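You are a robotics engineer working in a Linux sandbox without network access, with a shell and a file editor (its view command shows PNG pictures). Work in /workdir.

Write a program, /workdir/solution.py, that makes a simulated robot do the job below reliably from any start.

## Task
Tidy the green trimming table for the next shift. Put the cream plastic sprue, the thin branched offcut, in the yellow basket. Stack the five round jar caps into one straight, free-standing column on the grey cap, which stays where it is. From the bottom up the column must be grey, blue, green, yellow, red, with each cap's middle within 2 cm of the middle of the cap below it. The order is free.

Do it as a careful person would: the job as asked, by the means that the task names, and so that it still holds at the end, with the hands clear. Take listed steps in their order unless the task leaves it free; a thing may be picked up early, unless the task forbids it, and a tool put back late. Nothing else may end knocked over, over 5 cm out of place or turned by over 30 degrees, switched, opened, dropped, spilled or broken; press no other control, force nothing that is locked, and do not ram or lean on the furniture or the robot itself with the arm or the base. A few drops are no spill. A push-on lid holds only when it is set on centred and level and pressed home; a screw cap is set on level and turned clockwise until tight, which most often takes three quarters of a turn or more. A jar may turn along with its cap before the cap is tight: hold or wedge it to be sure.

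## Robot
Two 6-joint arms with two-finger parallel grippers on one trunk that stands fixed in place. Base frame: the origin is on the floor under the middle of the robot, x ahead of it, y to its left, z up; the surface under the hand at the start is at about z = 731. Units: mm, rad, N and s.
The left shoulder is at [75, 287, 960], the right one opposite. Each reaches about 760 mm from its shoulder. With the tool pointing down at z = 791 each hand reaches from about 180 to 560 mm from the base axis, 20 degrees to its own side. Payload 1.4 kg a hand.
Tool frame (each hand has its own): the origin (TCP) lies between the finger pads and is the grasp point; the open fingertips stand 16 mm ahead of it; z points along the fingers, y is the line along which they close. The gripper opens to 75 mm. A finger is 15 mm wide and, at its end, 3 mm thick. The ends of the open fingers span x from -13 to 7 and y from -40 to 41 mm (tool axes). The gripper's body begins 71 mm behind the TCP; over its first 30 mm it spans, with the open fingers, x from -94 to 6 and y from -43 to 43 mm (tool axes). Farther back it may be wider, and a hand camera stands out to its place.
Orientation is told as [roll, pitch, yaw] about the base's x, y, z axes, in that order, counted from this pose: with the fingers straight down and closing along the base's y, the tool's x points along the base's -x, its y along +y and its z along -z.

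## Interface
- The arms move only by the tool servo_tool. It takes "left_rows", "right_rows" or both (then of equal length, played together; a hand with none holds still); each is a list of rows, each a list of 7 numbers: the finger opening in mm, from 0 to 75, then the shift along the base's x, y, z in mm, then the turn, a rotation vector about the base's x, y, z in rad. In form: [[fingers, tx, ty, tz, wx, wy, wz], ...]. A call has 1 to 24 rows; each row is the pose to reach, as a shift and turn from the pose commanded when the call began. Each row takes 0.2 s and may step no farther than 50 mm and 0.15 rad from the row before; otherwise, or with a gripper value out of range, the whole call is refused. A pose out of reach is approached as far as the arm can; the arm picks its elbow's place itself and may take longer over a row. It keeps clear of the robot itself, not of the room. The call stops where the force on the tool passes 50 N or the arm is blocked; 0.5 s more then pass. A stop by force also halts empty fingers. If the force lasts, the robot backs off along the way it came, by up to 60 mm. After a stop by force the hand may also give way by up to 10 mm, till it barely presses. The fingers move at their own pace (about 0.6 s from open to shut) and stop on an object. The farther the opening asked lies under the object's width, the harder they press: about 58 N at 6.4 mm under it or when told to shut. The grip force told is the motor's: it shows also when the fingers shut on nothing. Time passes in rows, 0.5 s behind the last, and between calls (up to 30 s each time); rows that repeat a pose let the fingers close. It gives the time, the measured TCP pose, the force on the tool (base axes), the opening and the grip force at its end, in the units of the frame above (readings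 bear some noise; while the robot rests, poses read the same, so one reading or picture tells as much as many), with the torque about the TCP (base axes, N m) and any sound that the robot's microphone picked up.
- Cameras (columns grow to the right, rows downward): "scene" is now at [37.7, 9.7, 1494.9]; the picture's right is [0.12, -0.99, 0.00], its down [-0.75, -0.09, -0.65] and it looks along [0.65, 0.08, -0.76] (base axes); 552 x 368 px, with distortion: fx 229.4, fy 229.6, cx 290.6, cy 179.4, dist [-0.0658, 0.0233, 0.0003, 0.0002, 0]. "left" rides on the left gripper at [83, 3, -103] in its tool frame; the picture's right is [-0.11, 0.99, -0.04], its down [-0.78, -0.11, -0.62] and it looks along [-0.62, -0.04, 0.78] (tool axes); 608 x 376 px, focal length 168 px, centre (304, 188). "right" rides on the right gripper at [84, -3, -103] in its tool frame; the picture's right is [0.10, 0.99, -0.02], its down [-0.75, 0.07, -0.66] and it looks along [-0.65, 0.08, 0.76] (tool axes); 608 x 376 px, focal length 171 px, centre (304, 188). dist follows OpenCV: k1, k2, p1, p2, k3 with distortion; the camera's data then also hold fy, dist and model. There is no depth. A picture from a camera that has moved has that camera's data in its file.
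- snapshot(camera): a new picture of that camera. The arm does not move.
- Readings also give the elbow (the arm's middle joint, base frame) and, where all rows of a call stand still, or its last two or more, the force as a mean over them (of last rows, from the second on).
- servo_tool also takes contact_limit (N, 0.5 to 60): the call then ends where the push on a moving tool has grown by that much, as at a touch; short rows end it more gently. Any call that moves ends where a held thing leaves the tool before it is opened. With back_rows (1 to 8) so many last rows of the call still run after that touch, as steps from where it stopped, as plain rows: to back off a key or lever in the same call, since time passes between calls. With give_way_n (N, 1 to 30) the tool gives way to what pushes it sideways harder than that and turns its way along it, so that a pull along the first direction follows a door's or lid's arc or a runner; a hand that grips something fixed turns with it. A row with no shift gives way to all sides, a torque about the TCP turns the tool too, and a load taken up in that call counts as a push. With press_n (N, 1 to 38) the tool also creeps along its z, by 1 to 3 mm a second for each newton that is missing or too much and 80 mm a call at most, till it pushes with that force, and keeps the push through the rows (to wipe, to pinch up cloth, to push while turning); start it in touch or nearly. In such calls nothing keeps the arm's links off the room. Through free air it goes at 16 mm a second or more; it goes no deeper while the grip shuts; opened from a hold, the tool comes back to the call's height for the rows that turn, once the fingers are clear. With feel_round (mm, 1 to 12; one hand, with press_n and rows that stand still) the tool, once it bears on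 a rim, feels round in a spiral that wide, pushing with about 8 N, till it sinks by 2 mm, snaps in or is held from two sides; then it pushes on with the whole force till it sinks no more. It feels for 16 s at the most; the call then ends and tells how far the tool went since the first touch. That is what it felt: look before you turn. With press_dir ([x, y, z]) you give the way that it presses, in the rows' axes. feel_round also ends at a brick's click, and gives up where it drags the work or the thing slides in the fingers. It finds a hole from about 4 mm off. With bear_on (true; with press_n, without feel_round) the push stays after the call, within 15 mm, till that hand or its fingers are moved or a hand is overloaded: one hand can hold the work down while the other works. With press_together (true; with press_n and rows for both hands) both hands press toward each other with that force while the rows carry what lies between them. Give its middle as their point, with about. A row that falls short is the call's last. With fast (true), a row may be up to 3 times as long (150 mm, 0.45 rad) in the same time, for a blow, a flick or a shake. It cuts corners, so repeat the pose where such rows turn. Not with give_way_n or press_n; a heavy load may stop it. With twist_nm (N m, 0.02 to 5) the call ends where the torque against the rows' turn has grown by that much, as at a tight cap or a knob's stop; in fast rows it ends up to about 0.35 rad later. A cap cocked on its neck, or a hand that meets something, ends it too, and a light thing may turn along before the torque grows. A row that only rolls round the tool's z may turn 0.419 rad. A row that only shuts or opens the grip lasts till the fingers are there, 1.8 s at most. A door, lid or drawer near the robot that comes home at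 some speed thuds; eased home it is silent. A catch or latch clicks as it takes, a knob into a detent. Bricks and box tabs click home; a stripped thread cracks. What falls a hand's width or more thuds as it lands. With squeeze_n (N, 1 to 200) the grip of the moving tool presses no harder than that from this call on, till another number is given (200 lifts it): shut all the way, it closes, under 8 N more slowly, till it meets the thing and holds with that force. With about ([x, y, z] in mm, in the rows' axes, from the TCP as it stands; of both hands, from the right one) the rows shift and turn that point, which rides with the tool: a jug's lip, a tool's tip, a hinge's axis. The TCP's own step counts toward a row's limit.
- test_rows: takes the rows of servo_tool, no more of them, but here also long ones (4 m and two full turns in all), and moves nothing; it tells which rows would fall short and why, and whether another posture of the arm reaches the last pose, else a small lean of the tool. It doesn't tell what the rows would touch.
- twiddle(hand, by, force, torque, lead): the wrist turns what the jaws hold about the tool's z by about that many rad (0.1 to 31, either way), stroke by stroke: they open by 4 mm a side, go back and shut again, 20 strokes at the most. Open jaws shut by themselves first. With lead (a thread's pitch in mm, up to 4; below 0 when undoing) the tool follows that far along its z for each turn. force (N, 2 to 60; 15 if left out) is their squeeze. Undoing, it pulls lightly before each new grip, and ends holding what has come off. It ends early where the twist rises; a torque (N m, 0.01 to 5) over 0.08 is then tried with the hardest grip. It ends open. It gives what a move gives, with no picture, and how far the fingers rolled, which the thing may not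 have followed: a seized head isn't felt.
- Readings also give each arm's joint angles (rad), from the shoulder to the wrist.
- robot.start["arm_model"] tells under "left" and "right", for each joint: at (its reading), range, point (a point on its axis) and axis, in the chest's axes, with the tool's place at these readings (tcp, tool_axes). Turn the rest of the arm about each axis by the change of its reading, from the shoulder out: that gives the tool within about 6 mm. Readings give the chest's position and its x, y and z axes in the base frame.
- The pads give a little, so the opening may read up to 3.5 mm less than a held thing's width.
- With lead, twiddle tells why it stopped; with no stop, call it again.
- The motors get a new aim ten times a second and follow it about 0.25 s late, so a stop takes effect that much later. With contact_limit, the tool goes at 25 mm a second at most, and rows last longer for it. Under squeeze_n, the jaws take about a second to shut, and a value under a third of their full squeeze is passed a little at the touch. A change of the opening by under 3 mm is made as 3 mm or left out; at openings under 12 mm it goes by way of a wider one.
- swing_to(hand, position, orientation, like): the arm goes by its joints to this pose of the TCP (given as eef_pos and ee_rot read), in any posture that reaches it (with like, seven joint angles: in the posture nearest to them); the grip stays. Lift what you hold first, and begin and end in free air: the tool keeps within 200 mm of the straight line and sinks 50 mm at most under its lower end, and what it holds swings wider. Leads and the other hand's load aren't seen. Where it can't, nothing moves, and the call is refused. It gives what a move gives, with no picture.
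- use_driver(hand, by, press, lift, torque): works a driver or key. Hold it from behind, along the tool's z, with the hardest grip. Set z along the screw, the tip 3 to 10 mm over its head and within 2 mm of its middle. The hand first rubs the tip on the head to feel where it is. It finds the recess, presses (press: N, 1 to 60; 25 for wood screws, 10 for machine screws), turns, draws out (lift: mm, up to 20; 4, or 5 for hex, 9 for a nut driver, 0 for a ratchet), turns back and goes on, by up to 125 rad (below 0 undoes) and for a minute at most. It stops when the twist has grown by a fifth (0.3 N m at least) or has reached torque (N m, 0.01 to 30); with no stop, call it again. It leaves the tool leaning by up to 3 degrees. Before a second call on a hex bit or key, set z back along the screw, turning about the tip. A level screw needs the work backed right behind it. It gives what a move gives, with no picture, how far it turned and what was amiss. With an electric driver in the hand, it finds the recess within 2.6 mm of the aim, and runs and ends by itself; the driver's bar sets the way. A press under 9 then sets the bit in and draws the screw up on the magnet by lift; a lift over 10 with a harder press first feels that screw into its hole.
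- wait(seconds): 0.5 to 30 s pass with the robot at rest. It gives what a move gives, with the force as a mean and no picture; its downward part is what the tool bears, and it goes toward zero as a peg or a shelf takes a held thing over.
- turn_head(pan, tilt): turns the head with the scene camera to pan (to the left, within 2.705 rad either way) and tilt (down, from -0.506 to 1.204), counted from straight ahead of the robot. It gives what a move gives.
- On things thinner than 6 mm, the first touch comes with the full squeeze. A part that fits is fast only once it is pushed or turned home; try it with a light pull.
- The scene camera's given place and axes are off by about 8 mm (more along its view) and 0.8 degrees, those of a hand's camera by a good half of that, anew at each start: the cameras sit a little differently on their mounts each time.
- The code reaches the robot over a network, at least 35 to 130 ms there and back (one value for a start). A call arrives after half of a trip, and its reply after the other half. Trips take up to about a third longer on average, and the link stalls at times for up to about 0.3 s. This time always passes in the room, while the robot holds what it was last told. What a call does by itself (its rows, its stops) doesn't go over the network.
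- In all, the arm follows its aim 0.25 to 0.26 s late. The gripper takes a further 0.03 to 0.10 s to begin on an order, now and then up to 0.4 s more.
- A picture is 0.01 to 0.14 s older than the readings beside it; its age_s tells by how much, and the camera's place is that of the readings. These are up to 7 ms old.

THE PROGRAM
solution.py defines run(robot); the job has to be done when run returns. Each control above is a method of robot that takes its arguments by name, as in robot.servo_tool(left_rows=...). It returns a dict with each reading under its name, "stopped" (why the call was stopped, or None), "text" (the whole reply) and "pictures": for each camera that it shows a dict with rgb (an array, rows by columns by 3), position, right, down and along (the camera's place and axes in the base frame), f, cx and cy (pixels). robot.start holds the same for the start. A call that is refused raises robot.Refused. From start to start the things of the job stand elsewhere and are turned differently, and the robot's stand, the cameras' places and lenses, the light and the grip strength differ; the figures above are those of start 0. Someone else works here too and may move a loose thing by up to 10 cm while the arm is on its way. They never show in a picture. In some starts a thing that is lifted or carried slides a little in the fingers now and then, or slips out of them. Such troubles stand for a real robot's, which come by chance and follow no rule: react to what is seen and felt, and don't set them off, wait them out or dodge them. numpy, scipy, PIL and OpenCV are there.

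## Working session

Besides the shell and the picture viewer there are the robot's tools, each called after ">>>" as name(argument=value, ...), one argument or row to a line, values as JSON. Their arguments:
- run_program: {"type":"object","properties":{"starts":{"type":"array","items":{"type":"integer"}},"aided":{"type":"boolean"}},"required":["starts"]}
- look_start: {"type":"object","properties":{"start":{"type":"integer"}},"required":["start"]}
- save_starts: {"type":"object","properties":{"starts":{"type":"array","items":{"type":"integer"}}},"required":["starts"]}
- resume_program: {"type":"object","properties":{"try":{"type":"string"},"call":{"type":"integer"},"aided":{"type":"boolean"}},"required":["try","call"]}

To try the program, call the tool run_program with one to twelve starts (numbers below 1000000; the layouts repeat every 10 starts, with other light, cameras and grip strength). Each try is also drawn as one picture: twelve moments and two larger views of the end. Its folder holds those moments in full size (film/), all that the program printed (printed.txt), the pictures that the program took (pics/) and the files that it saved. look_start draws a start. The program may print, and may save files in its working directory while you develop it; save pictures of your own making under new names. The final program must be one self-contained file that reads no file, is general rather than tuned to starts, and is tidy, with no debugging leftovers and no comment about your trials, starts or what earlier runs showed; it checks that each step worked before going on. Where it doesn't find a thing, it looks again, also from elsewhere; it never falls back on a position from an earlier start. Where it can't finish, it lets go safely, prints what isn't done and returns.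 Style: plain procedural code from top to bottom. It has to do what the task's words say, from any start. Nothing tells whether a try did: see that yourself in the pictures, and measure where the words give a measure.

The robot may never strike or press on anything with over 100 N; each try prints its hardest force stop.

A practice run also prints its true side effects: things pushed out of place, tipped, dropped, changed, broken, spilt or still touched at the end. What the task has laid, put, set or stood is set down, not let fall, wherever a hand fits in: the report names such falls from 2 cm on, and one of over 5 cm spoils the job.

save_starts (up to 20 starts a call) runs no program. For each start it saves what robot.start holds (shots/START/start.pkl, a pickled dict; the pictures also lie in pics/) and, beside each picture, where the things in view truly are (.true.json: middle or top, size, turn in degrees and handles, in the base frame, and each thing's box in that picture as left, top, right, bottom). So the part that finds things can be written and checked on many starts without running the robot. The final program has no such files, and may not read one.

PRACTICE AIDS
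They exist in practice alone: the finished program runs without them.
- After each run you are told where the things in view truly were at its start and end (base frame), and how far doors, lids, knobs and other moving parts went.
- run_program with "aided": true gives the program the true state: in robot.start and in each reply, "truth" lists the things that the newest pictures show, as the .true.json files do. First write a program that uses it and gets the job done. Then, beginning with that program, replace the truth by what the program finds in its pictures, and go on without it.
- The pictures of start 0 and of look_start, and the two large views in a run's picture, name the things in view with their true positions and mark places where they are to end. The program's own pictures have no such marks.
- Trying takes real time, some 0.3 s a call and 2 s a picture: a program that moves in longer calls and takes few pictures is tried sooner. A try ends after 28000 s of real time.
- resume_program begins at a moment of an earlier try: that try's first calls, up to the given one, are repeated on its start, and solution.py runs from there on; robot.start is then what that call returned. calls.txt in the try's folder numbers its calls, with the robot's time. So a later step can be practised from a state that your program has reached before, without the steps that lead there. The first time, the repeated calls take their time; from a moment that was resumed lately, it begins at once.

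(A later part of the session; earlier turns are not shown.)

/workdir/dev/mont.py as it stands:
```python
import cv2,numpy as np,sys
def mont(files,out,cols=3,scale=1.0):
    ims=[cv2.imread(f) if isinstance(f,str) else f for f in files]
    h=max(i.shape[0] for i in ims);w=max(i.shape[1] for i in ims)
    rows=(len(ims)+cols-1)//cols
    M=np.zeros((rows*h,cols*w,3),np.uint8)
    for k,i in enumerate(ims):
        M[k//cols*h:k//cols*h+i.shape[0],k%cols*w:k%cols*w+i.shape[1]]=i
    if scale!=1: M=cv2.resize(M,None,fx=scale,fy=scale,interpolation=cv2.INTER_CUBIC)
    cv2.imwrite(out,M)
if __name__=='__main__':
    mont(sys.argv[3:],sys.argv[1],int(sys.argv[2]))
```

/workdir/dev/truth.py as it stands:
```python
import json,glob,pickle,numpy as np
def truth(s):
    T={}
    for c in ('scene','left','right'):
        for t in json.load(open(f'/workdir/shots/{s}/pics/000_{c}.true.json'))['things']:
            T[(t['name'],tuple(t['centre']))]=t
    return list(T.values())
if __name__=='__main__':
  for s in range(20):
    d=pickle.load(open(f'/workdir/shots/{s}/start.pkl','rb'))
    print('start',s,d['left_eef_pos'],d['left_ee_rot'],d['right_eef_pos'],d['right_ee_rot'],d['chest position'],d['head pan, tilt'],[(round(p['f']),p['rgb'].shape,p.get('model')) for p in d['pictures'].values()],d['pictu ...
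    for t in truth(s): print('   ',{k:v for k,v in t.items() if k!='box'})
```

View /workdir/dev/c.png

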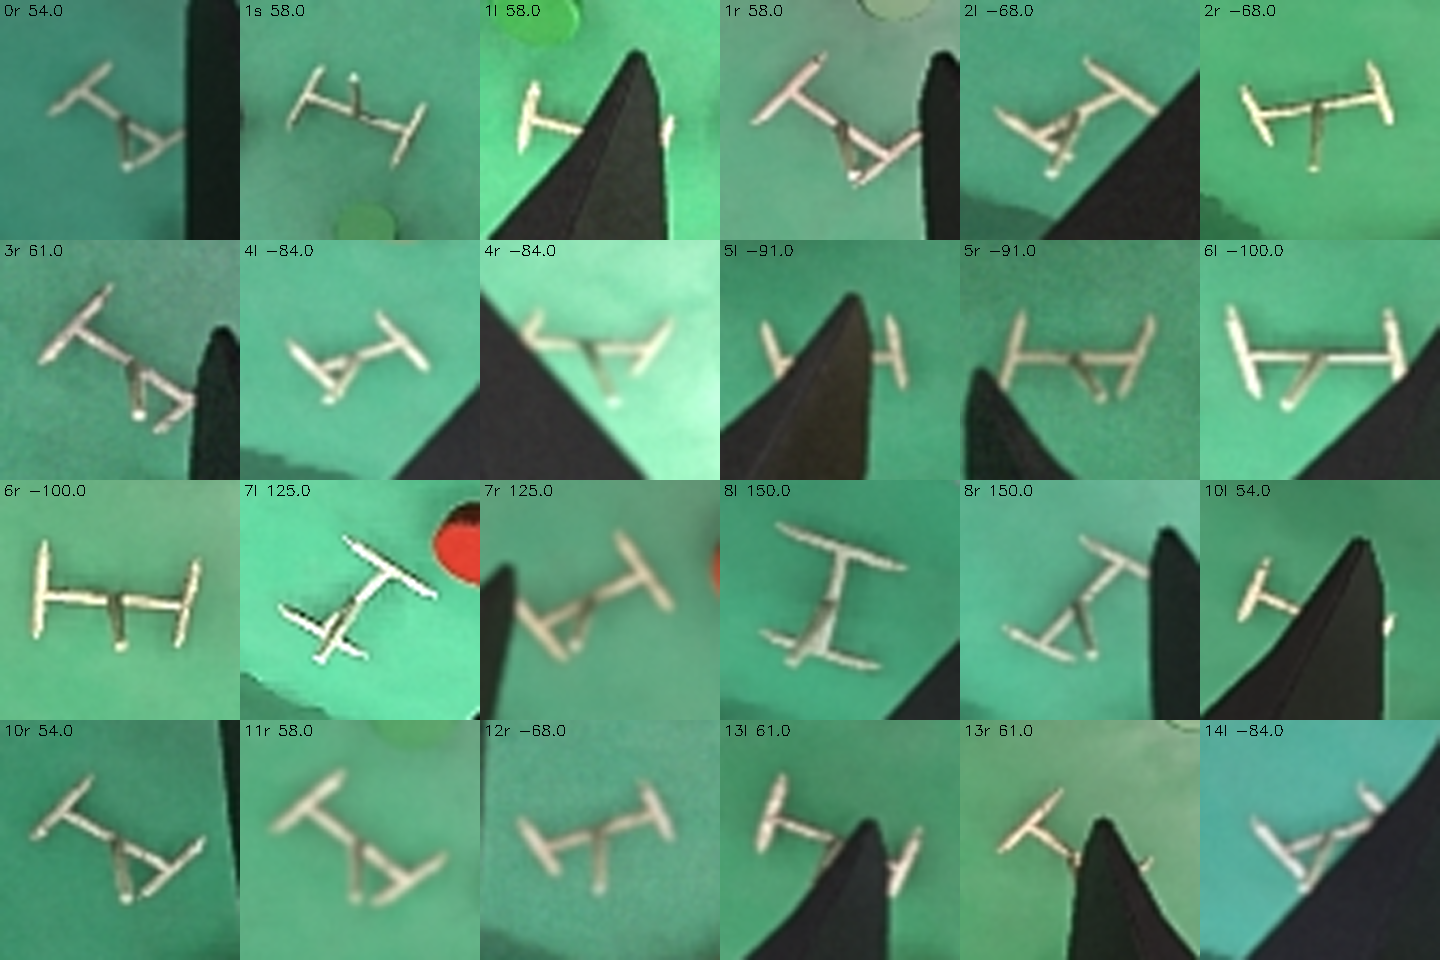

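```bash
cd /workdir/dev; cat > kin.py <<'E'
import numpy as np,pickle
from scipy.spatial.transform import Rotation as Rot
def rodr(a,t):
    a=np.asarray(a,float); K=np.array([[0,-a[2],a[1]],[a[2],0,-a[0]],[-a[1],a[0],0]])
    return np.eye(3)+np.sin(t)*K+(1-np.cos(t))*K@K
J=[0,1,3,4,5,6]
def fk(m,q):
    R=np.eye(3);t=np.zeros(3);P=[];A=[]
    for j in J:
        a=np.array(m['axis'][j]);a=a/np.linalg.norm(a);p=np.array(m['point'][j])
        P.append(R@p+t);A.append(R@a)
        Q=rodr(a,q[j]-m['at'][j])
        t=t+R@(p-Q@p);R=R@Q
    off=np.array([0,0,960.])
    return R@m['tcp']+t+off,R@np.array(m['tool_axes']).T,np.array(P)+off,np.array(A)
def ik(m,p,R,q0=None):
    q=np.array(m['at'] if q0 is None else q0,float);lo,hi=np.array(m['range']).T
    for i in range(60):
        x,Q,P,A=fk(m,q)
        e=np.r_[p-x,200*Rot.from_matrix(R@Q.T).as_rotvec()]
        if np.linalg.norm(e)<.2:break
        Jm=np.r_[np.cross(A,x-P).T,200*A.T]
        d=np.linalg.solve(Jm.T@Jm+100*np.eye(6),Jm.T@e)
        d*=min(1,.4/abs(d).max())
        q[J]+=d;q=np.clip(q,lo,hi)
    return q,np.linalg.norm(e)
DOWN=np.diag([-1.,1,-1])
def orient(yaw,tilt): return rodr([0,0,1],yaw)@rodr([0,1,0],-tilt)@DOWN
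if __name__=='__main__':
    d=pickle.load(open('../shots/0/start.pkl','rb'));m=d['arm_model']['left']
    print(fk(m,m['at']))
    for z in (715,740,780,850,900):
      for tilt in (0,10,20,30,40,50,60,75):
        ok=[]
        for r in range(100,800,10):
            q,e=ik(m,np.array([60+r,300,z]),orient(0,np.radians(tilt)))
            if e<1: ok.append((r,q))
        print(z,tilt,ok[0][0],ok[-1][0],np.round(ok[-1][1],2))
E
python3 kin.py; python3 -c "
from truth import *
for s in range(10):
    print(s,[ (t['name'][:3],int(np.hypot(t['centre'][0]-60,t['centre'][1]-300)),int(np.hypot(t['centre'][0]-60,t['centre'][1]+300))) for t in truth(s)[:7]])
"
```

```text
(array([ 257.4,   87.8, 1024.1]), array([[-1.    ,  0.0039, -0.0051],
       [ 0.0039,  1.    ,  0.0091],
       [ 0.0052,  0.0091, -0.9999]]), array([[  60. ,  300. ,  919.1],
       [  75. ,  286.7,  960. ],
       [ 116.9,  249.7, 1218. ],
       [ 302.8,   85.6, 1264.2],
       [ 331.9,   60. , 1189.8],
       [ 302.1,   86.4, 1154.9]]), array([[ 0.        ,  0.        , -1.        ],
       [ 0.66183991,  0.7496452 ,  0.        ],
       [ 0.66183991,  0.7496452 ,  0.        ],
       [ 0.66183991,  0.7496452 ,  0.        ],
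       [ 0.74960847, -0.66180748, -0.00990011],
       [ 0.00510023, -0.00910041,  0.99994558]]))
715 0 100 490 [0.   1.48 0.   0.44 1.22 1.57 0.  ]
715 10 110 530 [0.   1.44 0.   0.51 1.02 1.57 0.  ]
715 20 150 570 [0.   1.41 0.   0.58 0.8  1.57 0.  ]
715 30 190 610 [0.   1.42 0.   0.6  0.59 1.57 0.  ]
715 40 220 650 [0.   1.48 0.   0.55 0.41 1.57 0.  ]
715 50 280 690 [0.   1.68 0.   0.24 0.34 1.57 0.  ]
715 60 360 710 [ 0.    1.6   0.    0.52 -0.03  1.57  0.  ]
715 75 490 730 [ 0.    1.69  0.    0.58 -0.43  1.57  0.  ]
740 0 100 490 [0.   1.44 0.   0.42 1.28 1.57 0.  ]
740 10 100 530 [0.   1.4  0.   0.5  1.07 1.57 0.  ]
740 20 150 570 [0.   1.37 0.   0.57 0.85 1.57 0.  ]
740 30 190 610 [0.   1.37 0.   0.6  0.64 1.57 0.  ]
740 40 230 650 [0.   1.42 0.   0.57 0.45 1.57 0.  ]
740 50 260 690 [0.   1.56 0.   0.39 0.32 1.57 0.  ]
740 60 340 710 [ 0.    1.51  0.    0.61 -0.03  1.57  0.  ]
740 75 470 740 [ 0.    1.68  0.    0.49 -0.33  1.57  0.  ]
780 0 100 490 [0.   1.45 0.   0.24 1.44 1.57 0.  ]
780 10 100 530 [0.   1.39 0.   0.36 1.22 1.57 0.  ]
780 20 120 570 [0.   1.33 0.   0.48 0.98 1.57 0.  ]
780 30 180 610 [0.   1.32 0.   0.55 0.75 1.57 0.  ]
780 40 220 650 [0.   1.36 0.   0.55 0.54 1.57 0.  ]
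780 50 260 690 [0.   1.46 0.   0.43 0.38 1.57 0.  ]
780 60 290 720 [0.   1.53 0.   0.42 0.15 1.57 0.  ]
780 75 440 750 [ 0.    1.64  0.    0.4  -0.21  1.57  0.  ]
850 0 100 470 [0.   1.17 0.   0.53 1.44 1.57 0.  ]
850 10 100 510 [0.   1.14 0.   0.57 1.26 1.57 0.  ]
850 20 100 560 [0.   1.27 0.   0.33 1.19 1.57 0.  ]
850 30 100 600 [0.   1.21 0.   0.49 0.91 1.57 0.  ]
850 40 120 640 [0.   1.21 0.   0.56 0.67 1.57 0.  ]
850 50 210 680 [0.   1.27 0.   0.55 0.45 1.57 0.  ]
850 60 280 720 [0.   1.44 0.   0.32 0.34 1.57 0.  ]
850 75 340 750 [ 0.    1.42  0.    0.57 -0.16  1.57  0.  ]
900 0 100 450 [0.   1.02 0.   0.62 1.5  1.57 0.  ]
900 10 100 500 [0.   1.15 0.   0.36 1.46 1.57 0.  ]
900 20 100 540 [0.   1.08 0.   0.5  1.21 1.57 0.  ]
900 30 100 590 [0.   1.24 0.   0.24 1.14 1.57 0.  ]
900 40 100 630 [0.   1.15 0.   0.49 0.81 1.57 0.  ]
900 50 140 670 [0.   1.17 0.   0.54 0.56 1.57 0.  ]
900 60 180 710 [0.   1.27 0.   0.46 0.37 1.57 0.  ]
900 75 320 750 [ 0.    1.34  0.    0.53 -0.04  1.57  0.  ]
0 [('spr', 625, 545), ('run', 705, 780), ('jar', 585, 812), ('jar', 476, 572), ('jar', 493, 422), ('jar', 468, 303), ('jar', 592, 368)]
1 [('spr', 576, 529), ('run', 714, 801), ('jar', 482, 691), ('jar', 533, 602), ('jar', 491, 446), ('jar', 492, 363), ('jar', 580, 297)]
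2 [('spr', 636, 568), ('run', 756, 835), ('jar', 524, 776), ('jar', 485, 610), ('jar', 409, 624), ('jar', 398, 331), ('jar', 514, 424)]
3 [('spr', 546, 480), ('run', 707, 697), ('jar', 502, 664), ('jar', 473, 581), ('jar', 438, 408), ('jar', 488, 351), ('jar', 635, 391)]
4 [('spr', 653, 433), ('run', 733, 837), ('jar', 438, 647), ('jar', 565, 654), ('jar', 488, 535), ('jar', 423, 389), ('jar', 508, 374)]
5 [('spr', 517, 525), ('run', 465, 715), ('jar', 365, 367), ('jar', 326, 457), ('jar', 443, 409), ('jar', 651, 347), ('jar', 487, 302)]
6 [('spr', 562, 446), ('run', 717, 754), ('jar', 543, 691), ('jar', 449, 584), ('jar', 445, 481), ('jar', 465, 370), ('jar', 646, 384)]
7 [('spr', 717, 418), ('run', 748, 700), ('jar', 548, 647), ('jar', 499, 497), ('jar', 518, 409), ('jar', 582, 245), ('jar', 623, 396)]
8 [('spr', 634, 547), ('run', 674, 728), ('jar', 457, 650), ('jar', 497, 532), ('jar', 387, 470), ('jar', 405, 382), ('jar', 600, 365)]
9 [('spr', 725, 531), ('run', 721, 708), ('jar', 536, 656), ('jar', 444, 498), ('jar', 579, 391), ('jar', 485, 426), ('jar', 538, 229)]
```

```bash
cd /workdir/dev; cat > reach.py <<'E'
from kin import *
d=pickle.load(open('../shots/0/start.pkl','rb'));m=d['arm_model']['left']
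q=np.zeros(7);q[5]=np.pi/2;q[3]=np.pi/2;q[4]=np.pi/2
for h in ('left','right'):
    x,Q,P,A=fk(d['arm_model'][h],q);print(np.round(x,1),np.round(Q,2),np.round(P,1),np.round(A,2),sep='\n')
for z in (740,840):
  print('z',z)
  for yaw in (0,30,60,90,110,130,150):
    row=[]
    for tilt in (-60,-45,-30,-15,0,15,25,35):
        best=0;q=np.array([0,1,0,1,1,1.57,0.])
        for r in range(400,800,10):
            q2,e=ik(m,np.array([60+r,300,z]),orient(np.radians(yaw),np.radians(tilt)),q)
            if e<1: best=r;q=q2
        row.append(best)
    print(yaw,row)
E
python3 reach.py
```

```text
[ 281.   300.  1043.7]
[[-1.  0.  0.]
 [ 0.  1. -0.]
 [-0. -0. -1.]]
[[  60.   300.   919.1]
 [  80.   300.   960. ]
 [  80.   300.  1224. ]
 [ 325.   300.  1284. ]
 [ 364.5  300.  1210. ]
 [ 325.   300.  1174.7]]
[[ 0.  0. -1.]
 [ 0.  1.  0.]
 [ 0.  1. -0.]
 [ 0.  1. -0.]
 [ 1. -0.  0.]
 [-0.  0.  1.]]
[ 281.1 -299.9 1043.7]
[[-1. -0.  0.]
 [-0.  1.  0.]
 [-0.  0. -1.]]
[[  60.  -300.   919.1]
 [  80.  -300.   960. ]
 [  80.  -299.9 1224. ]
 [ 325.  -299.9 1284. ]
 [ 364.5 -300.  1210. ]
 [ 325.  -300.  1174.7]]
[[ 0.  0.  1.]
 [-0.  1.  0.]
 [-0.  1. -0.]
 [-0.  1.  0.]
 [-1. -0. -0.]
 [ 0.  0. -1.]]
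z 740
0 [0, 0, 0, 430, 490, 550, 590, 630]
30 [0, 0, 0, 440, 490, 550, 590, 620]
60 [0, 0, 430, 470, 510, 540, 560, 580]
90 [450, 490, 510, 520, 530, 530, 530, 520]
110 [560, 570, 570, 560, 550, 530, 510, 0]
130 [0, 420, 420, 0, 0, 0, 0, 0]
150 [0, 0, 0, 0, 0, 0, 0, 0]
z 840
0 [0, 0, 0, 400, 470, 540, 580, 620]
30 [0, 0, 0, 410, 480, 530, 570, 610]
60 [0, 0, 400, 450, 490, 530, 550, 570]
90 [440, 480, 500, 510, 520, 520, 510, 510]
110 [570, 570, 560, 550, 530, 500, 480, 0]
130 [0, 420, 420, 0, 0, 0, 0, 0]
150 [0, 0, 0, 0, 0, 0, 0, 0]
```

```bash
cd /workdir; cat > solution.py <<'E'
import numpy as np, pickle
from scipy.spatial.transform import Rotation as Rot
DOWN=np.diag([-1.,1,-1])
S={}
LOG=[]
def note(r,tag=''):
    S['r']=r; LOG.append((tag,r)); return r
def pose(h):
    r=S['r']; return np.array(r[h+'_eef_pos']),Rot.from_euler('xyz',r[h+'_ee_rot']).as_matrix()@DOWN
def orient(yaw,tilt): return Rot.from_euler('yz',[-tilt,yaw],degrees=True).as_matrix()@DOWN
def move(robot,h,p,R,op=75,step=30,**kw):
    p0,R0=pose(h); d=np.array(p)-p0; w=Rot.from_matrix(R@R0.T).as_rotvec()
    n=int(max(1,np.ceil(np.linalg.norm(d)/step),np.ceil(np.linalg.norm(w)/.12)))
    rows=[[op,*(d*(i+1)/n),*(w*(i+1)/n)] for i in range(n)]
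    r=note(robot.servo_tool(**{h+'_rows':[[float(x) for x in row] for row in rows]},**kw),'move')
    p1,R1=pose(h)
    print(h,'t',r['time'],'err',np.round(p1-p,1),np.round(np.degrees(Rot.from_matrix(R1@R.T).as_rotvec()),1),r['stopped'],r[h+'_ft_force'],list(r['pictures']))
    return r
def snap(robot,c):
    r=robot.snapshot(camera=c); LOG.append(('snap',r)); return r
def run(robot):
    note(robot.start)
    r=move(robot,'left',[250,400,1000],orient(20,0)); print(r['text'])
    move(robot,'right',[220,-380,1000],orient(-20,0))
    r=note(robot.turn_head(pan=0,tilt=1.0)); print(r['text'],list(r['pictures']))
    r=snap(robot,'scene'); print(r['text'],r.keys())
    print(robot.test_rows(left_rows=[[75,500,0,0,0,0,0]]))
    move(robot,'left',[380,120,950],orient(0,0))
    move(robot,'left',[380,120,950],orient(0,0))
    move(robot,'right',[390,-10,930],orient(90,50))
    move(robot,'right',[390,-10,930],orient(90,50))
    snap(robot,'right');snap(robot,'left');snap(robot,'scene')
    move(robot,'left',[380,120,950],orient(0,0),op=0)
    note(robot.wait(seconds=1))
    snap(robot,'right');snap(robot,'left')
    move(robot,'left',[380,120,950],orient(80,0),op=0)
    snap(robot,'right');snap(robot,'scene')
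    move(robot,'left',[380,120,950],orient(80,0),op=75)
    note(robot.wait(seconds=1))
    snap(robot,'right')
    pickle.dump(LOG,open('log.pkl','wb'))
E
```

```text
(no output)
```

>>> run_program(
  starts=[0],
  aided=true,
)

```text
start 0: the program ran to its end; ended at 25 s after 22 calls; force stops 0; side effects: none; picture: runs/002_start0/film.png
truly, at the start (base frame, mm): sprue middle [558.0, -78.0, 754.0], turned 54.0 degrees; runner basket middle [734.0, 93.0, 760.0], turned -153.0 degrees; jar closure middle [644.0, 265.0, 739.0], turned -88.0 degrees; jar closure middle [485.0, 84.0, 739.0], turned 20.0 degrees; jar closure middle [404.0, -54.0, 739.0], turned 145.0 degrees; jar closure middle [294.0, -106.0, 739.0], turned 61.0 degrees; jar closure middle [408.0, -180.0, 739.0], turned -119.0 degrees
truly, at the end (base frame, mm): sprue middle [558.0, -78.0, 754.0], turned 54.0 degrees; runner basket middle [734.0, 93.0, 760.0], turned -153.0 degrees; jar closure middle [644.0, 265.0, 739.0], turned -88.0 degrees; jar closure middle [485.0, 84.0, 739.0], turned 20.0 degrees; jar closure middle [404.0, -54.0, 739.0], turned 145.0 degrees; jar closure middle [294.0, -106.0, 739.0], turned 61.0 degrees; jar closure middle [408.0, -180.0, 739.0], turned -119.0 degrees
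truly, parts that move: table two lamp switch turns from 0 (shut) to 90 (open) degrees: 0 at the start, 0 to 0 on the way, 0 at the end
34.0, -288.1, 1218.9]
chest position: [-0.0, -0.0, 960.1]
chest axes: [[1.0, 0.0, 0.0], [0.0, 1.0, 0.0], [0.0, 0.0, 1.0]]
head pan, tilt: [-0.002, 1.002] []
taken dict_keys(['stopped', 'text', 'taken', 'truth', 'pictures'])
{'stopped': None, 'text': 'left hand would fall short: row 1 (row 1: joint 4 at its end (1 is at the shoulder); short by 346.0 mm and 0.0 rad; no clear posture reaches the last pose from here)', 'left hand would fall short': 'row 1 (row 1: joint 4 at its end (1 is at the shoulder); short by 346.0 mm and 0.0 rad; no clear posture reaches the last pose from here)', 'truth': [{'name': 'sprue', 'centre': [558.0, -78.0, 754.0], 'size': [82.0, 48.0, 46.0], 'yaw': 54.0, 'tilt': 0, 'foot_top_z': [731.0, 777.0]}, {'name': 'runner basket', 'centre': [734.0, 93.0, 760.0], 'size': [227.0, 170.0, 59.0], 'yaw': -153.0, 'tilt': 0, 'foot_top_z': [731.0, 789.0]}, {'name': 'jar closure', 'centre': [644.0, 265.0, 739.0], 'size': [46.0, 46.0, 17.0], 'yaw': -88.0, 'tilt': 0, 'foot_top_z': [731.0, 748.0]}, {'name': 'jar closure', 'centre': [485.0, 84.0, 739.0], 'size': [46.0, 46.0, 17.0], 'yaw': 20.0, 'tilt': 0, 'foot_top_z': [731.0, 748.0]}, {'name': 'jar closure', 'centre': [404.0, -54.0, 739.0], 'size': [46.0, 46.0, 17.0], 'yaw': 145.0, 'tilt': 0, 'foot_top_z': [731.0, 748.0]}, {'name': 'jar closure', 'centre': [294.0, -106.0, 739.0], 'size': [46.0, 46.0, 17.0], 'yaw': 61.0, 'tilt': 0, 'foot_top_z': [731.0, 748.0]}, {'name': 'jar closure', 'centre': [408.0, -180.0, 739.0], 'size': [46.0, 46.0, 17.0], 'yaw': -119.0, 'tilt': 0, 'foot_top_z': [731.0, 748.0]}, {'name': 'first piece clipboard', 'centre': [509.0, -571.0, 1031.0], 'size': [216.0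, 12.0, 330.0], 'yaw': -134.0, 'tilt': 0, 'foot_top_z': [866.0, 1196.0]}, {'name': 'table two lamp switch', 'centre': [392.0, -631.0, 790.0], 'handles': [[387.0, -627.0, 790.0]], 'moves': 'turns', 'axis': [0.72, -0.69, 0.0], 'pivot': [401.0, -640.0, 790.0], 'now': 0.0, 'shut_open': [0.0, 90.0]}], 'pictures': {}}
left t 9.3 err [4.  1.1 2.8] [-0.8 -0.7 -0.4] None [-8.1, 3.8, -2.8] []
left t 10.1 err [ 2.2 -0.4  1.5] [-0.4 -0.4  0.1] None [-5.8, 4.5, -2.0] []
right t 14.3 err [-0.5 -3.9  1. ] [ 0.2  0.3 -0.4] None [-0.9, -1.0, -0.3] []
right t 15.1 err [0.7 1.3 1.8] [ 0.3 -0.1  0.2] None [-2.3, -1.6, 0.1] []
left t 16.7 err [-0.1  0.   0.2] [0.1 0.  0. ] None [-1.1, 1.6, 1.1] []
left t 21.5 err [-1.6  0.5 -6. ] [-0.1  0.8 -0. ] None [4.9, -2.4, 1.5] []
left t 23.0 err [-1.9  1.1 -3.4] [0.1 0.8 0.1] None [0.0, 0.8, -2.2] []
```

```bash
cd /workdir; ls -R runs/002_start0; cat runs/002_start0/printed.txt | cut -c1-300 | head -30; cut -c1-200 runs/002_start0/calls.txt; python3 dev/mont.py dev/m1.png 3 runs/002_start0/pics/*.png
```

```text
runs/002_start0:
calls.txt
film
film.png
log.pkl
pics
printed.txt
solution.py

runs/002_start0/film:
00_0s.png
01_5s.png
02_5s.png
03_6s.png
04_14s.png
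05_14s.png
06_15s.png
07_15s.png
08_21s.png
09_22s.png
10_22s.png
11_25s.png

runs/002_start0/pics:
000_left.json
000_left.png
000_right.json
000_right.png
000_scene.json
000_scene.png
005_scene.json
005_scene.png
012_right.json
012_right.png
013_left.json
013_left.png
014_scene.json
014_scene.png
017_right.json
017_right.png
018_left.json
018_left.png
021_right.json
021_right.png
022_scene.json
022_scene.png
025_right.json
025_right.png
left t 2.8 err [-4.2 -0.9 -1.4] [0.4 0.8 0.1] None [-2.3, -1.4, -2.9] []
time: 2.8
left_eef_pos: [245.8, 399.1, 998.6]
left_ee_rot: [0.012, 0.01, 0.351]
left_ft_force: [-2.3, -1.4, -2.9]
left_moment: [0.09, 0.04, 0.05]
left_opening: 74.9
left_finger_force: 0.0
left_joint angles: [-0.457, -0.058, 0.0, 1.81, 1.398, 1.585, -0.106]
left_elbow: [64.0, 301.8, 1223.9]
right_eef_pos: [297.1, -150.4, 980.6]
right_ee_rot: [0.007, -0.001, 0.003]
right_ft_force: [0.2, 0.0, -0.1]
right_moment: [0.03, -0.01, -0.02]
right_opening: 74.9
right_finger_force: 0.1
right_joint angles: [0.485, 0.173, 0.0, 1.635, 1.33, 1.564, 0.483]
right_elbow: [118.0, -270.0, 1219.9]
left joints allow a turn about the tool's z of: [2.094, -2.269]
chest position: [-0.0, -0.0, 960.1]
chest axes: [[1.0, 0.0, 0.0], [0.0, 1.0, 0.0], [0.0, 0.0, 1.0]]
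head pan, tilt: [0.115, 0.864]
right t 5.2 err [-1.3  0.8 -2. ] [ 0.1  0.4 -0.2] None [-2.4, 2.6, -3.7] []
time: 6.4
left_eef_pos: [245.9, 399.1, 998.6]
left_ee_rot: [0.012, 0.01, 0.351]
left_ft_force: [-2.8, -1.5, -1.8]
left_moment: [0.05, 0.04, 0.01]
left_opening: 74.9
left_finger_force: 0.0
1 2.8 s servo_tool
2 5.2 s servo_tool
3 6.4 s turn_head
4 6.4 s snapshot
5 6.5 s test_rows
6 9.3 s servo_tool
7 10.1 s servo_tool
8 14.3 s servo_tool
9 15.1 s servo_tool
10 15.2 s snapshot
11 15.3 s snapshot
12 15.4 s snapshot
13 16.7 s servo_tool
14 18.3 s wait
15 18.4 s snapshot
16 18.5 s snapshot
17 21.5 s servo_tool
18 21.6 s snapshot
19 21.6 s snapshot
20 23.0 s servo_tool
21 24.6 s wait
22 24.6 s snapshot
```

View /workdir/runs/002_start0/film.png

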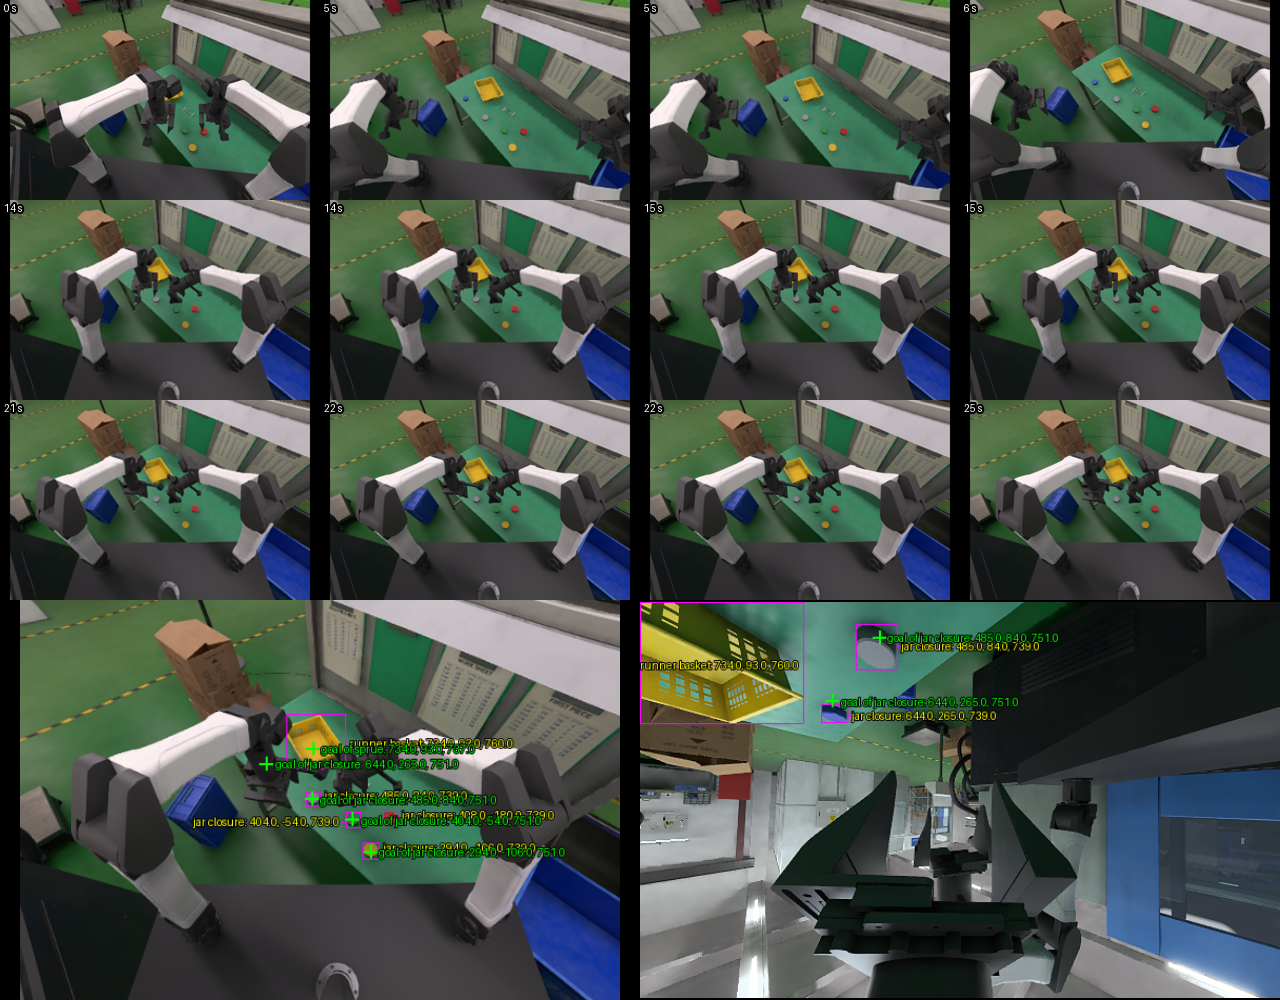

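View /workdir/dev/m1.png

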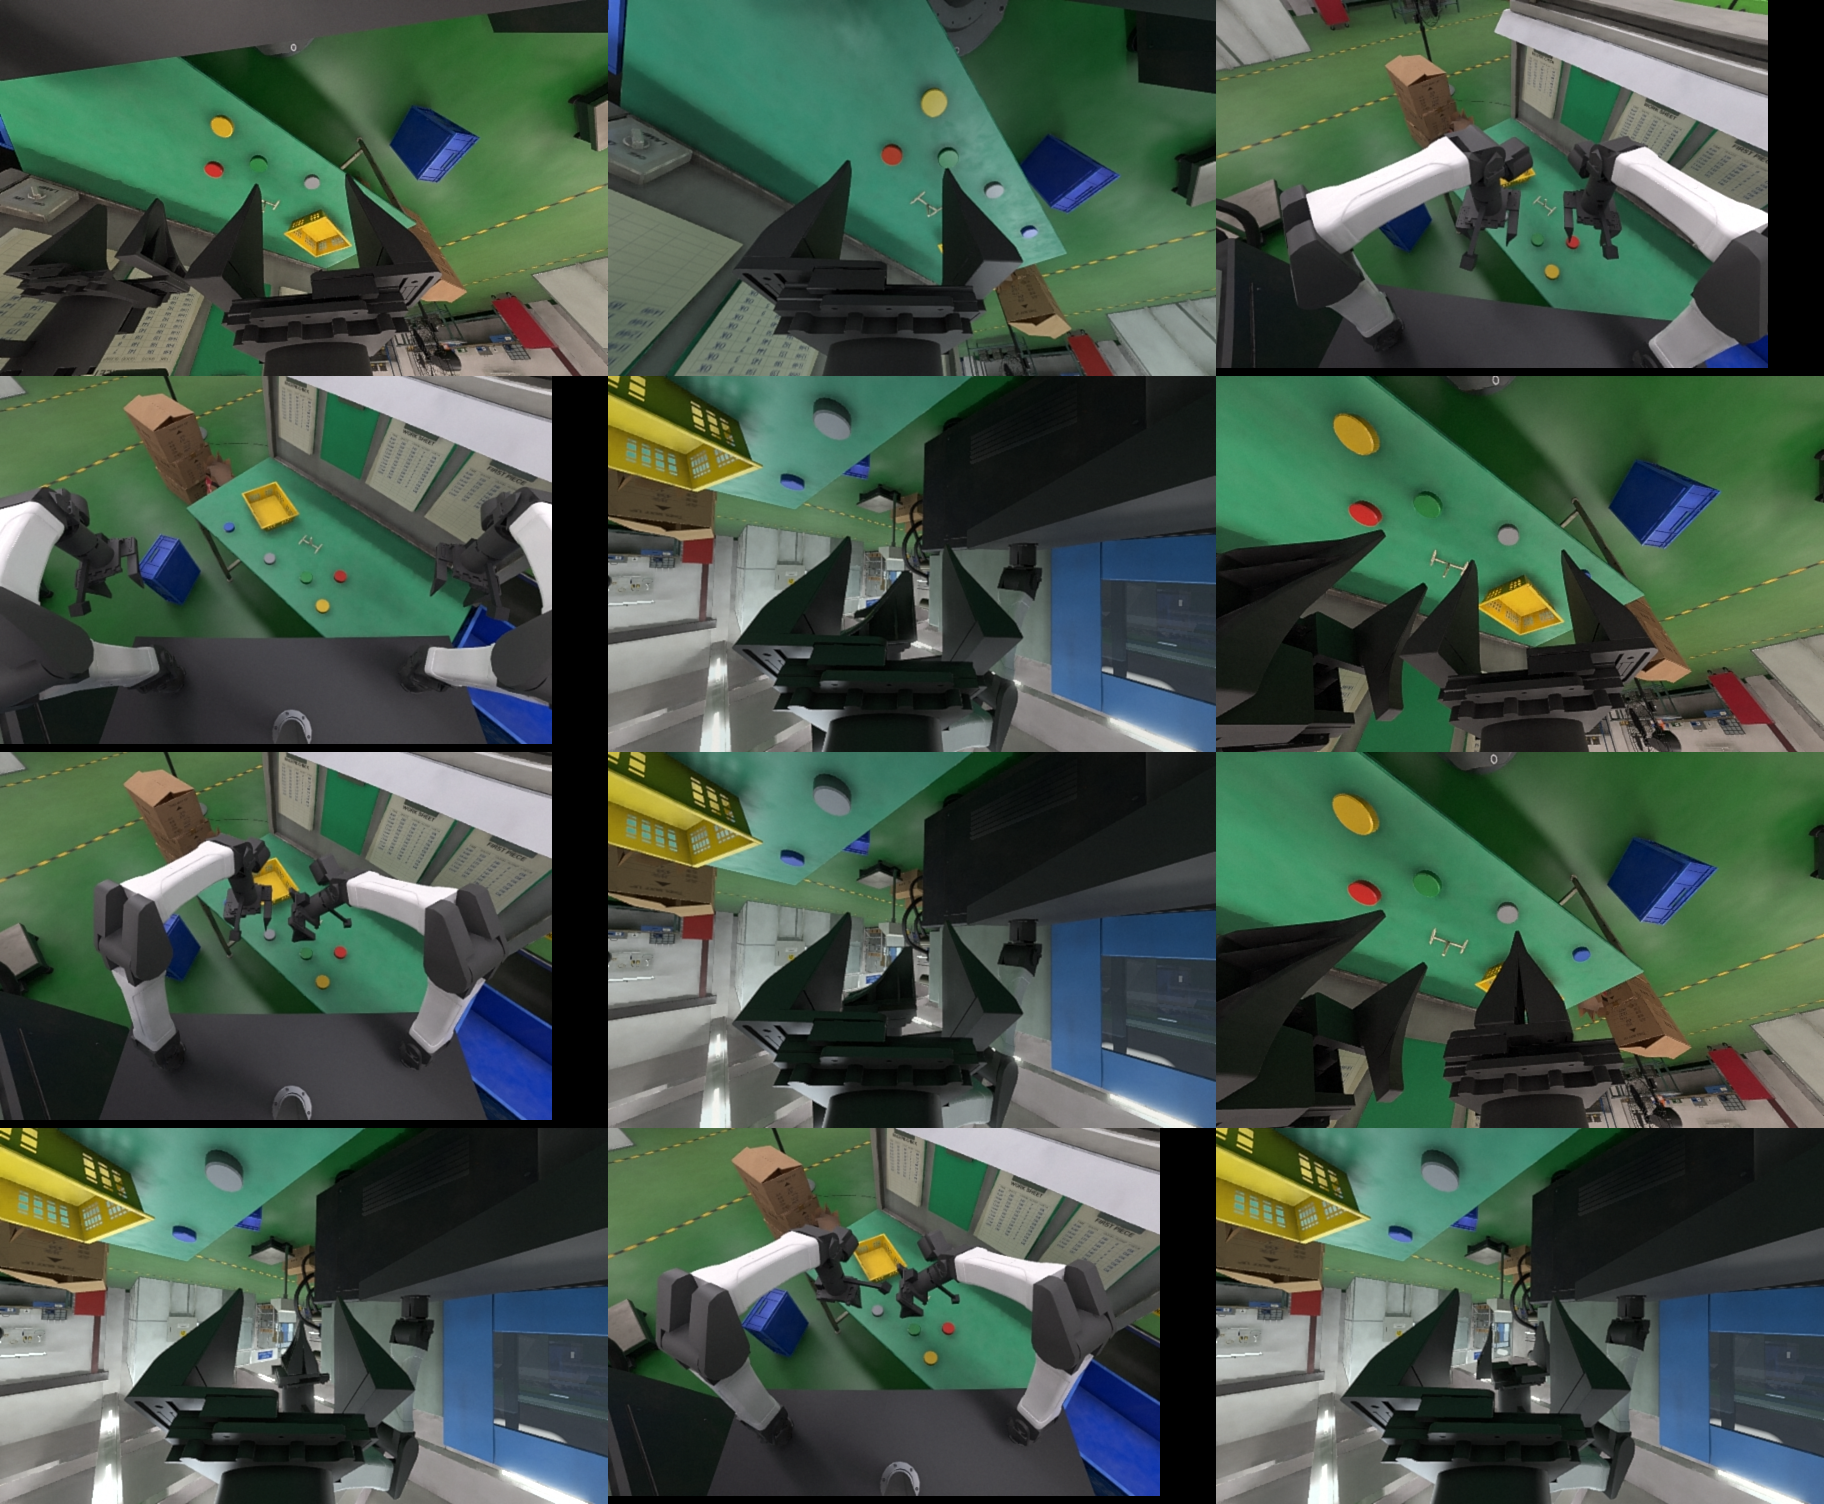

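```bash
cd /workdir; python3 - <<'E'
s=open('solution.py').read()
s=s[:s.index('def run(')]
open('dev/base0.py','w').write(s)
s+='''
def run(robot):
    note(robot.start)
    for i in range(2): move(robot,'left',[400,40,800],orient(0,0))
    move(robot,'right',[400,-150,900],orient(85,70))
    for i in range(2): move(robot,'right',[410,-90,900],orient(85,70))
    snap(robot,'right');snap(robot,'left')
    move(robot,'left',[400,40,800],orient(0,0),op=6)
    note(robot.wait(seconds=1))
    snap(robot,'right');snap(robot,'left')
    move(robot,'left',[400,90,800],orient(-90,0),op=6)
    snap(robot,'right')
    move(robot,'left',[400,90,800],orient(-90,0),op=75)
    note(robot.wait(seconds=1))
    snap(robot,'right')
    for i in range(2): move(robot,'left',[400,30,775],orient(0,0),op=30)
    for i in range(18):
        r=note(robot.servo_tool(left_rows=[[30,0,0,-2.5,0,0,0]]))
        print(r['left_eef_pos'],r['left_ee_rot'],r['left_ft_force'],r['left_moment'],r['stopped'])
    snap(robot,'right');snap(robot,'left')
    for i in range(14):
        r=note(robot.servo_tool(left_rows=[[30,0,0,3,0,0,0]]))
        print(r['left_eef_pos'],r['left_ee_rot'],r['left_ft_force'],r['left_moment'],r['stopped'])
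    for lim in (3,6,10):
        for i in range(2): move(robot,'left',[400,30,790],orient(0,0),op=30)
        r=move(robot,'left',[400,30,730],orient(0,0),op=30,step=4,contact_limit=lim)
        print(r['left_eef_pos'],r['text'][:300])
    move(robot,'left',[400,30,790],orient(0,0),op=30)
    pickle.dump(LOG,open('log.pkl','wb'))
'''
open('solution.py','w').write(s)
E
```

```text
(no output)
```

>>> run_program(
  starts=[0],
  aided=true,
)

```text
start 0: the program ran to its end; ended at 63 s after 62 calls; force stops 0; side effects: none; picture: runs/003_start0/film.png
truly, at the start (base frame, mm): sprue middle [558.0, -78.0, 754.0], turned 54.0 degrees; runner basket middle [734.0, 93.0, 760.0], turned -153.0 degrees; jar closure middle [644.0, 265.0, 739.0], turned -88.0 degrees; jar closure middle [485.0, 84.0, 739.0], turned 20.0 degrees; jar closure middle [404.0, -54.0, 739.0], turned 145.0 degrees; jar closure middle [294.0, -106.0, 739.0], turned 61.0 degrees; jar closure middle [408.0, -180.0, 739.0], turned -119.0 degrees
truly, at the end (base frame, mm): sprue middle [558.0, -78.0, 754.0], turned 54.0 degrees; runner basket middle [734.0, 93.0, 760.0], turned -153.0 degrees; jar closure middle [644.0, 265.0, 739.0], turned -88.0 degrees; jar closure middle [485.0, 84.0, 739.0], turned 20.0 degrees; jar closure middle [404.0, -54.0, 739.0], turned 145.0 degrees; jar closure middle [294.0, -106.0, 739.0], turned 61.0 degrees; jar closure middle [408.0, -180.0, 739.0], turned -119.0 degrees; work sheet clipboard middle [685.0, -388.0, 1031.0], turned -134.0 degrees
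 -2.4] [0.04, -0.03, -0.04] None
[397.9, 33.0, 749.2] [0.019, 0.014, 0.005] [0.5, -0.7, -1.5] [-0.01, -0.05, -0.07] None
[397.4, 33.9, 750.1] [0.022, 0.017, 0.007] [1.9, -1.4, -2.0] [0.02, -0.03, 0.0] None
[397.4, 33.8, 753.4] [0.021, 0.016, 0.007] [-3.6, 2.4, -1.1] [0.01, -0.03, -0.01] None
[397.1, 34.0, 755.2] [0.023, 0.018, 0.007] [1.1, -1.2, -1.5] [-0.01, -0.04, 0.02] None
[396.5, 34.4, 758.0] [0.024, 0.021, 0.007] [-0.7, 0.1, -1.5] [0.03, -0.04, 0.01] None
left t 49.5 err [ 1.2 -0.2  0.3] [-0.4 -0.2  0.3] None [3.8, -2.4, -1.3] []
left t 50.4 err [ 0.1 -0.8  2.7] [-0.3  0.  -0.2] None [5.5, -2.9, -1.7] []
left t 51.6 err [ 1.5 -1.  62.3] [-0.4 -0.2 -0.1] stopped in row 3 (left hand): the force on the tool changed by as much as was asked; the commanded pose now lies on the row's line, as far along as the tool got [-4.5, 2.8, -0.1] []
[401.5, 29.0, 792.3] time: 51.6
left_eef_pos: [401.5, 29.0, 792.3]
left_ee_rot: [-0.007, -0.003, -0.002]
left_ft_force: [-4.5, 2.8, -0.1]
left_moment: [-0.03, -0.04, 0.0]
left_opening: 30.1
left_finger_force: 0.1
left_joint angles: [0.611, 0.932, 0.0, 1.222, 0.981, 1.567, 0.609]
left_elbow: [250.0, 167.0, 1116.9]
right_
left t 52.5 err [ 1.7 -2.2  1.9] [-0.4 -0.5 -0.3] None [-1.5, 2.3, 0.1] []
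left t 53.4 err [ 0.2  0.  -0.2] [-0.2 -0.2  0.1] None [3.5, -1.7, 0.4] []
left t 56.1 err [-0.7  0.4 24.4] [ 0.1  0.1 -0. ] stopped in row 11 (left hand): the force on the tool changed by as much as was asked; the commanded pose now lies on the row's line, as far along as the tool got [3.6, -2.0, -1.7] []
[399.3, 30.4, 754.4] time: 56.1
left_eef_pos: [399.3, 30.4, 754.4]
left_ee_rot: [0.002, 0.002, 0.0]
left_ft_force: [3.6, -2.0, -1.7]
left_moment: [0.0, -0.02, 0.02]
left_opening: 30.1
left_finger_force: 0.0
left_joint angles: [0.614, 0.995, 0.0, 1.262, 0.887, 1.573, 0.614]
left_elbow: [256.8, 161.1, 1104.1]
right_eef_po
left t 57.1 err [-2.5  2.3 -3.2] [ 0.8  1.  -0. ] None [-0.1, -0.3, -1.1] []
left t 57.9 err [1.3 0.3 1.5] [0.1 0.  0.1] None [-0.6, 1.3, -1.3] []
left t 61.7 err [ 3.9 -3.2 17.8] [-0.8 -1.2 -0. ] None [-2.5, 1.8, 5.6] []
[403.9, 26.8, 747.8] time: 61.7
left_eef_pos: [403.9, 26.8, 747.8]
left_ee_rot: [-0.014, -0.021, 0.0]
left_ft_force: [-2.5, 1.8, 5.6]
left_moment: [0.04, 0.02, 0.05]
left_opening: 30.1
left_finger_force: 0.4
left_joint angles: [0.614, 1.005, 0.0, 1.267, 0.845, 1.571, 0.614]
left_elbow: [259.2, 159.8, 1101.0]
right_eef_p
left t 62.7 err [ -7.    4.9 -20.3] [ 0.9  1.2 -0. ] None [1.2, -1.3, -2.8] []
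```

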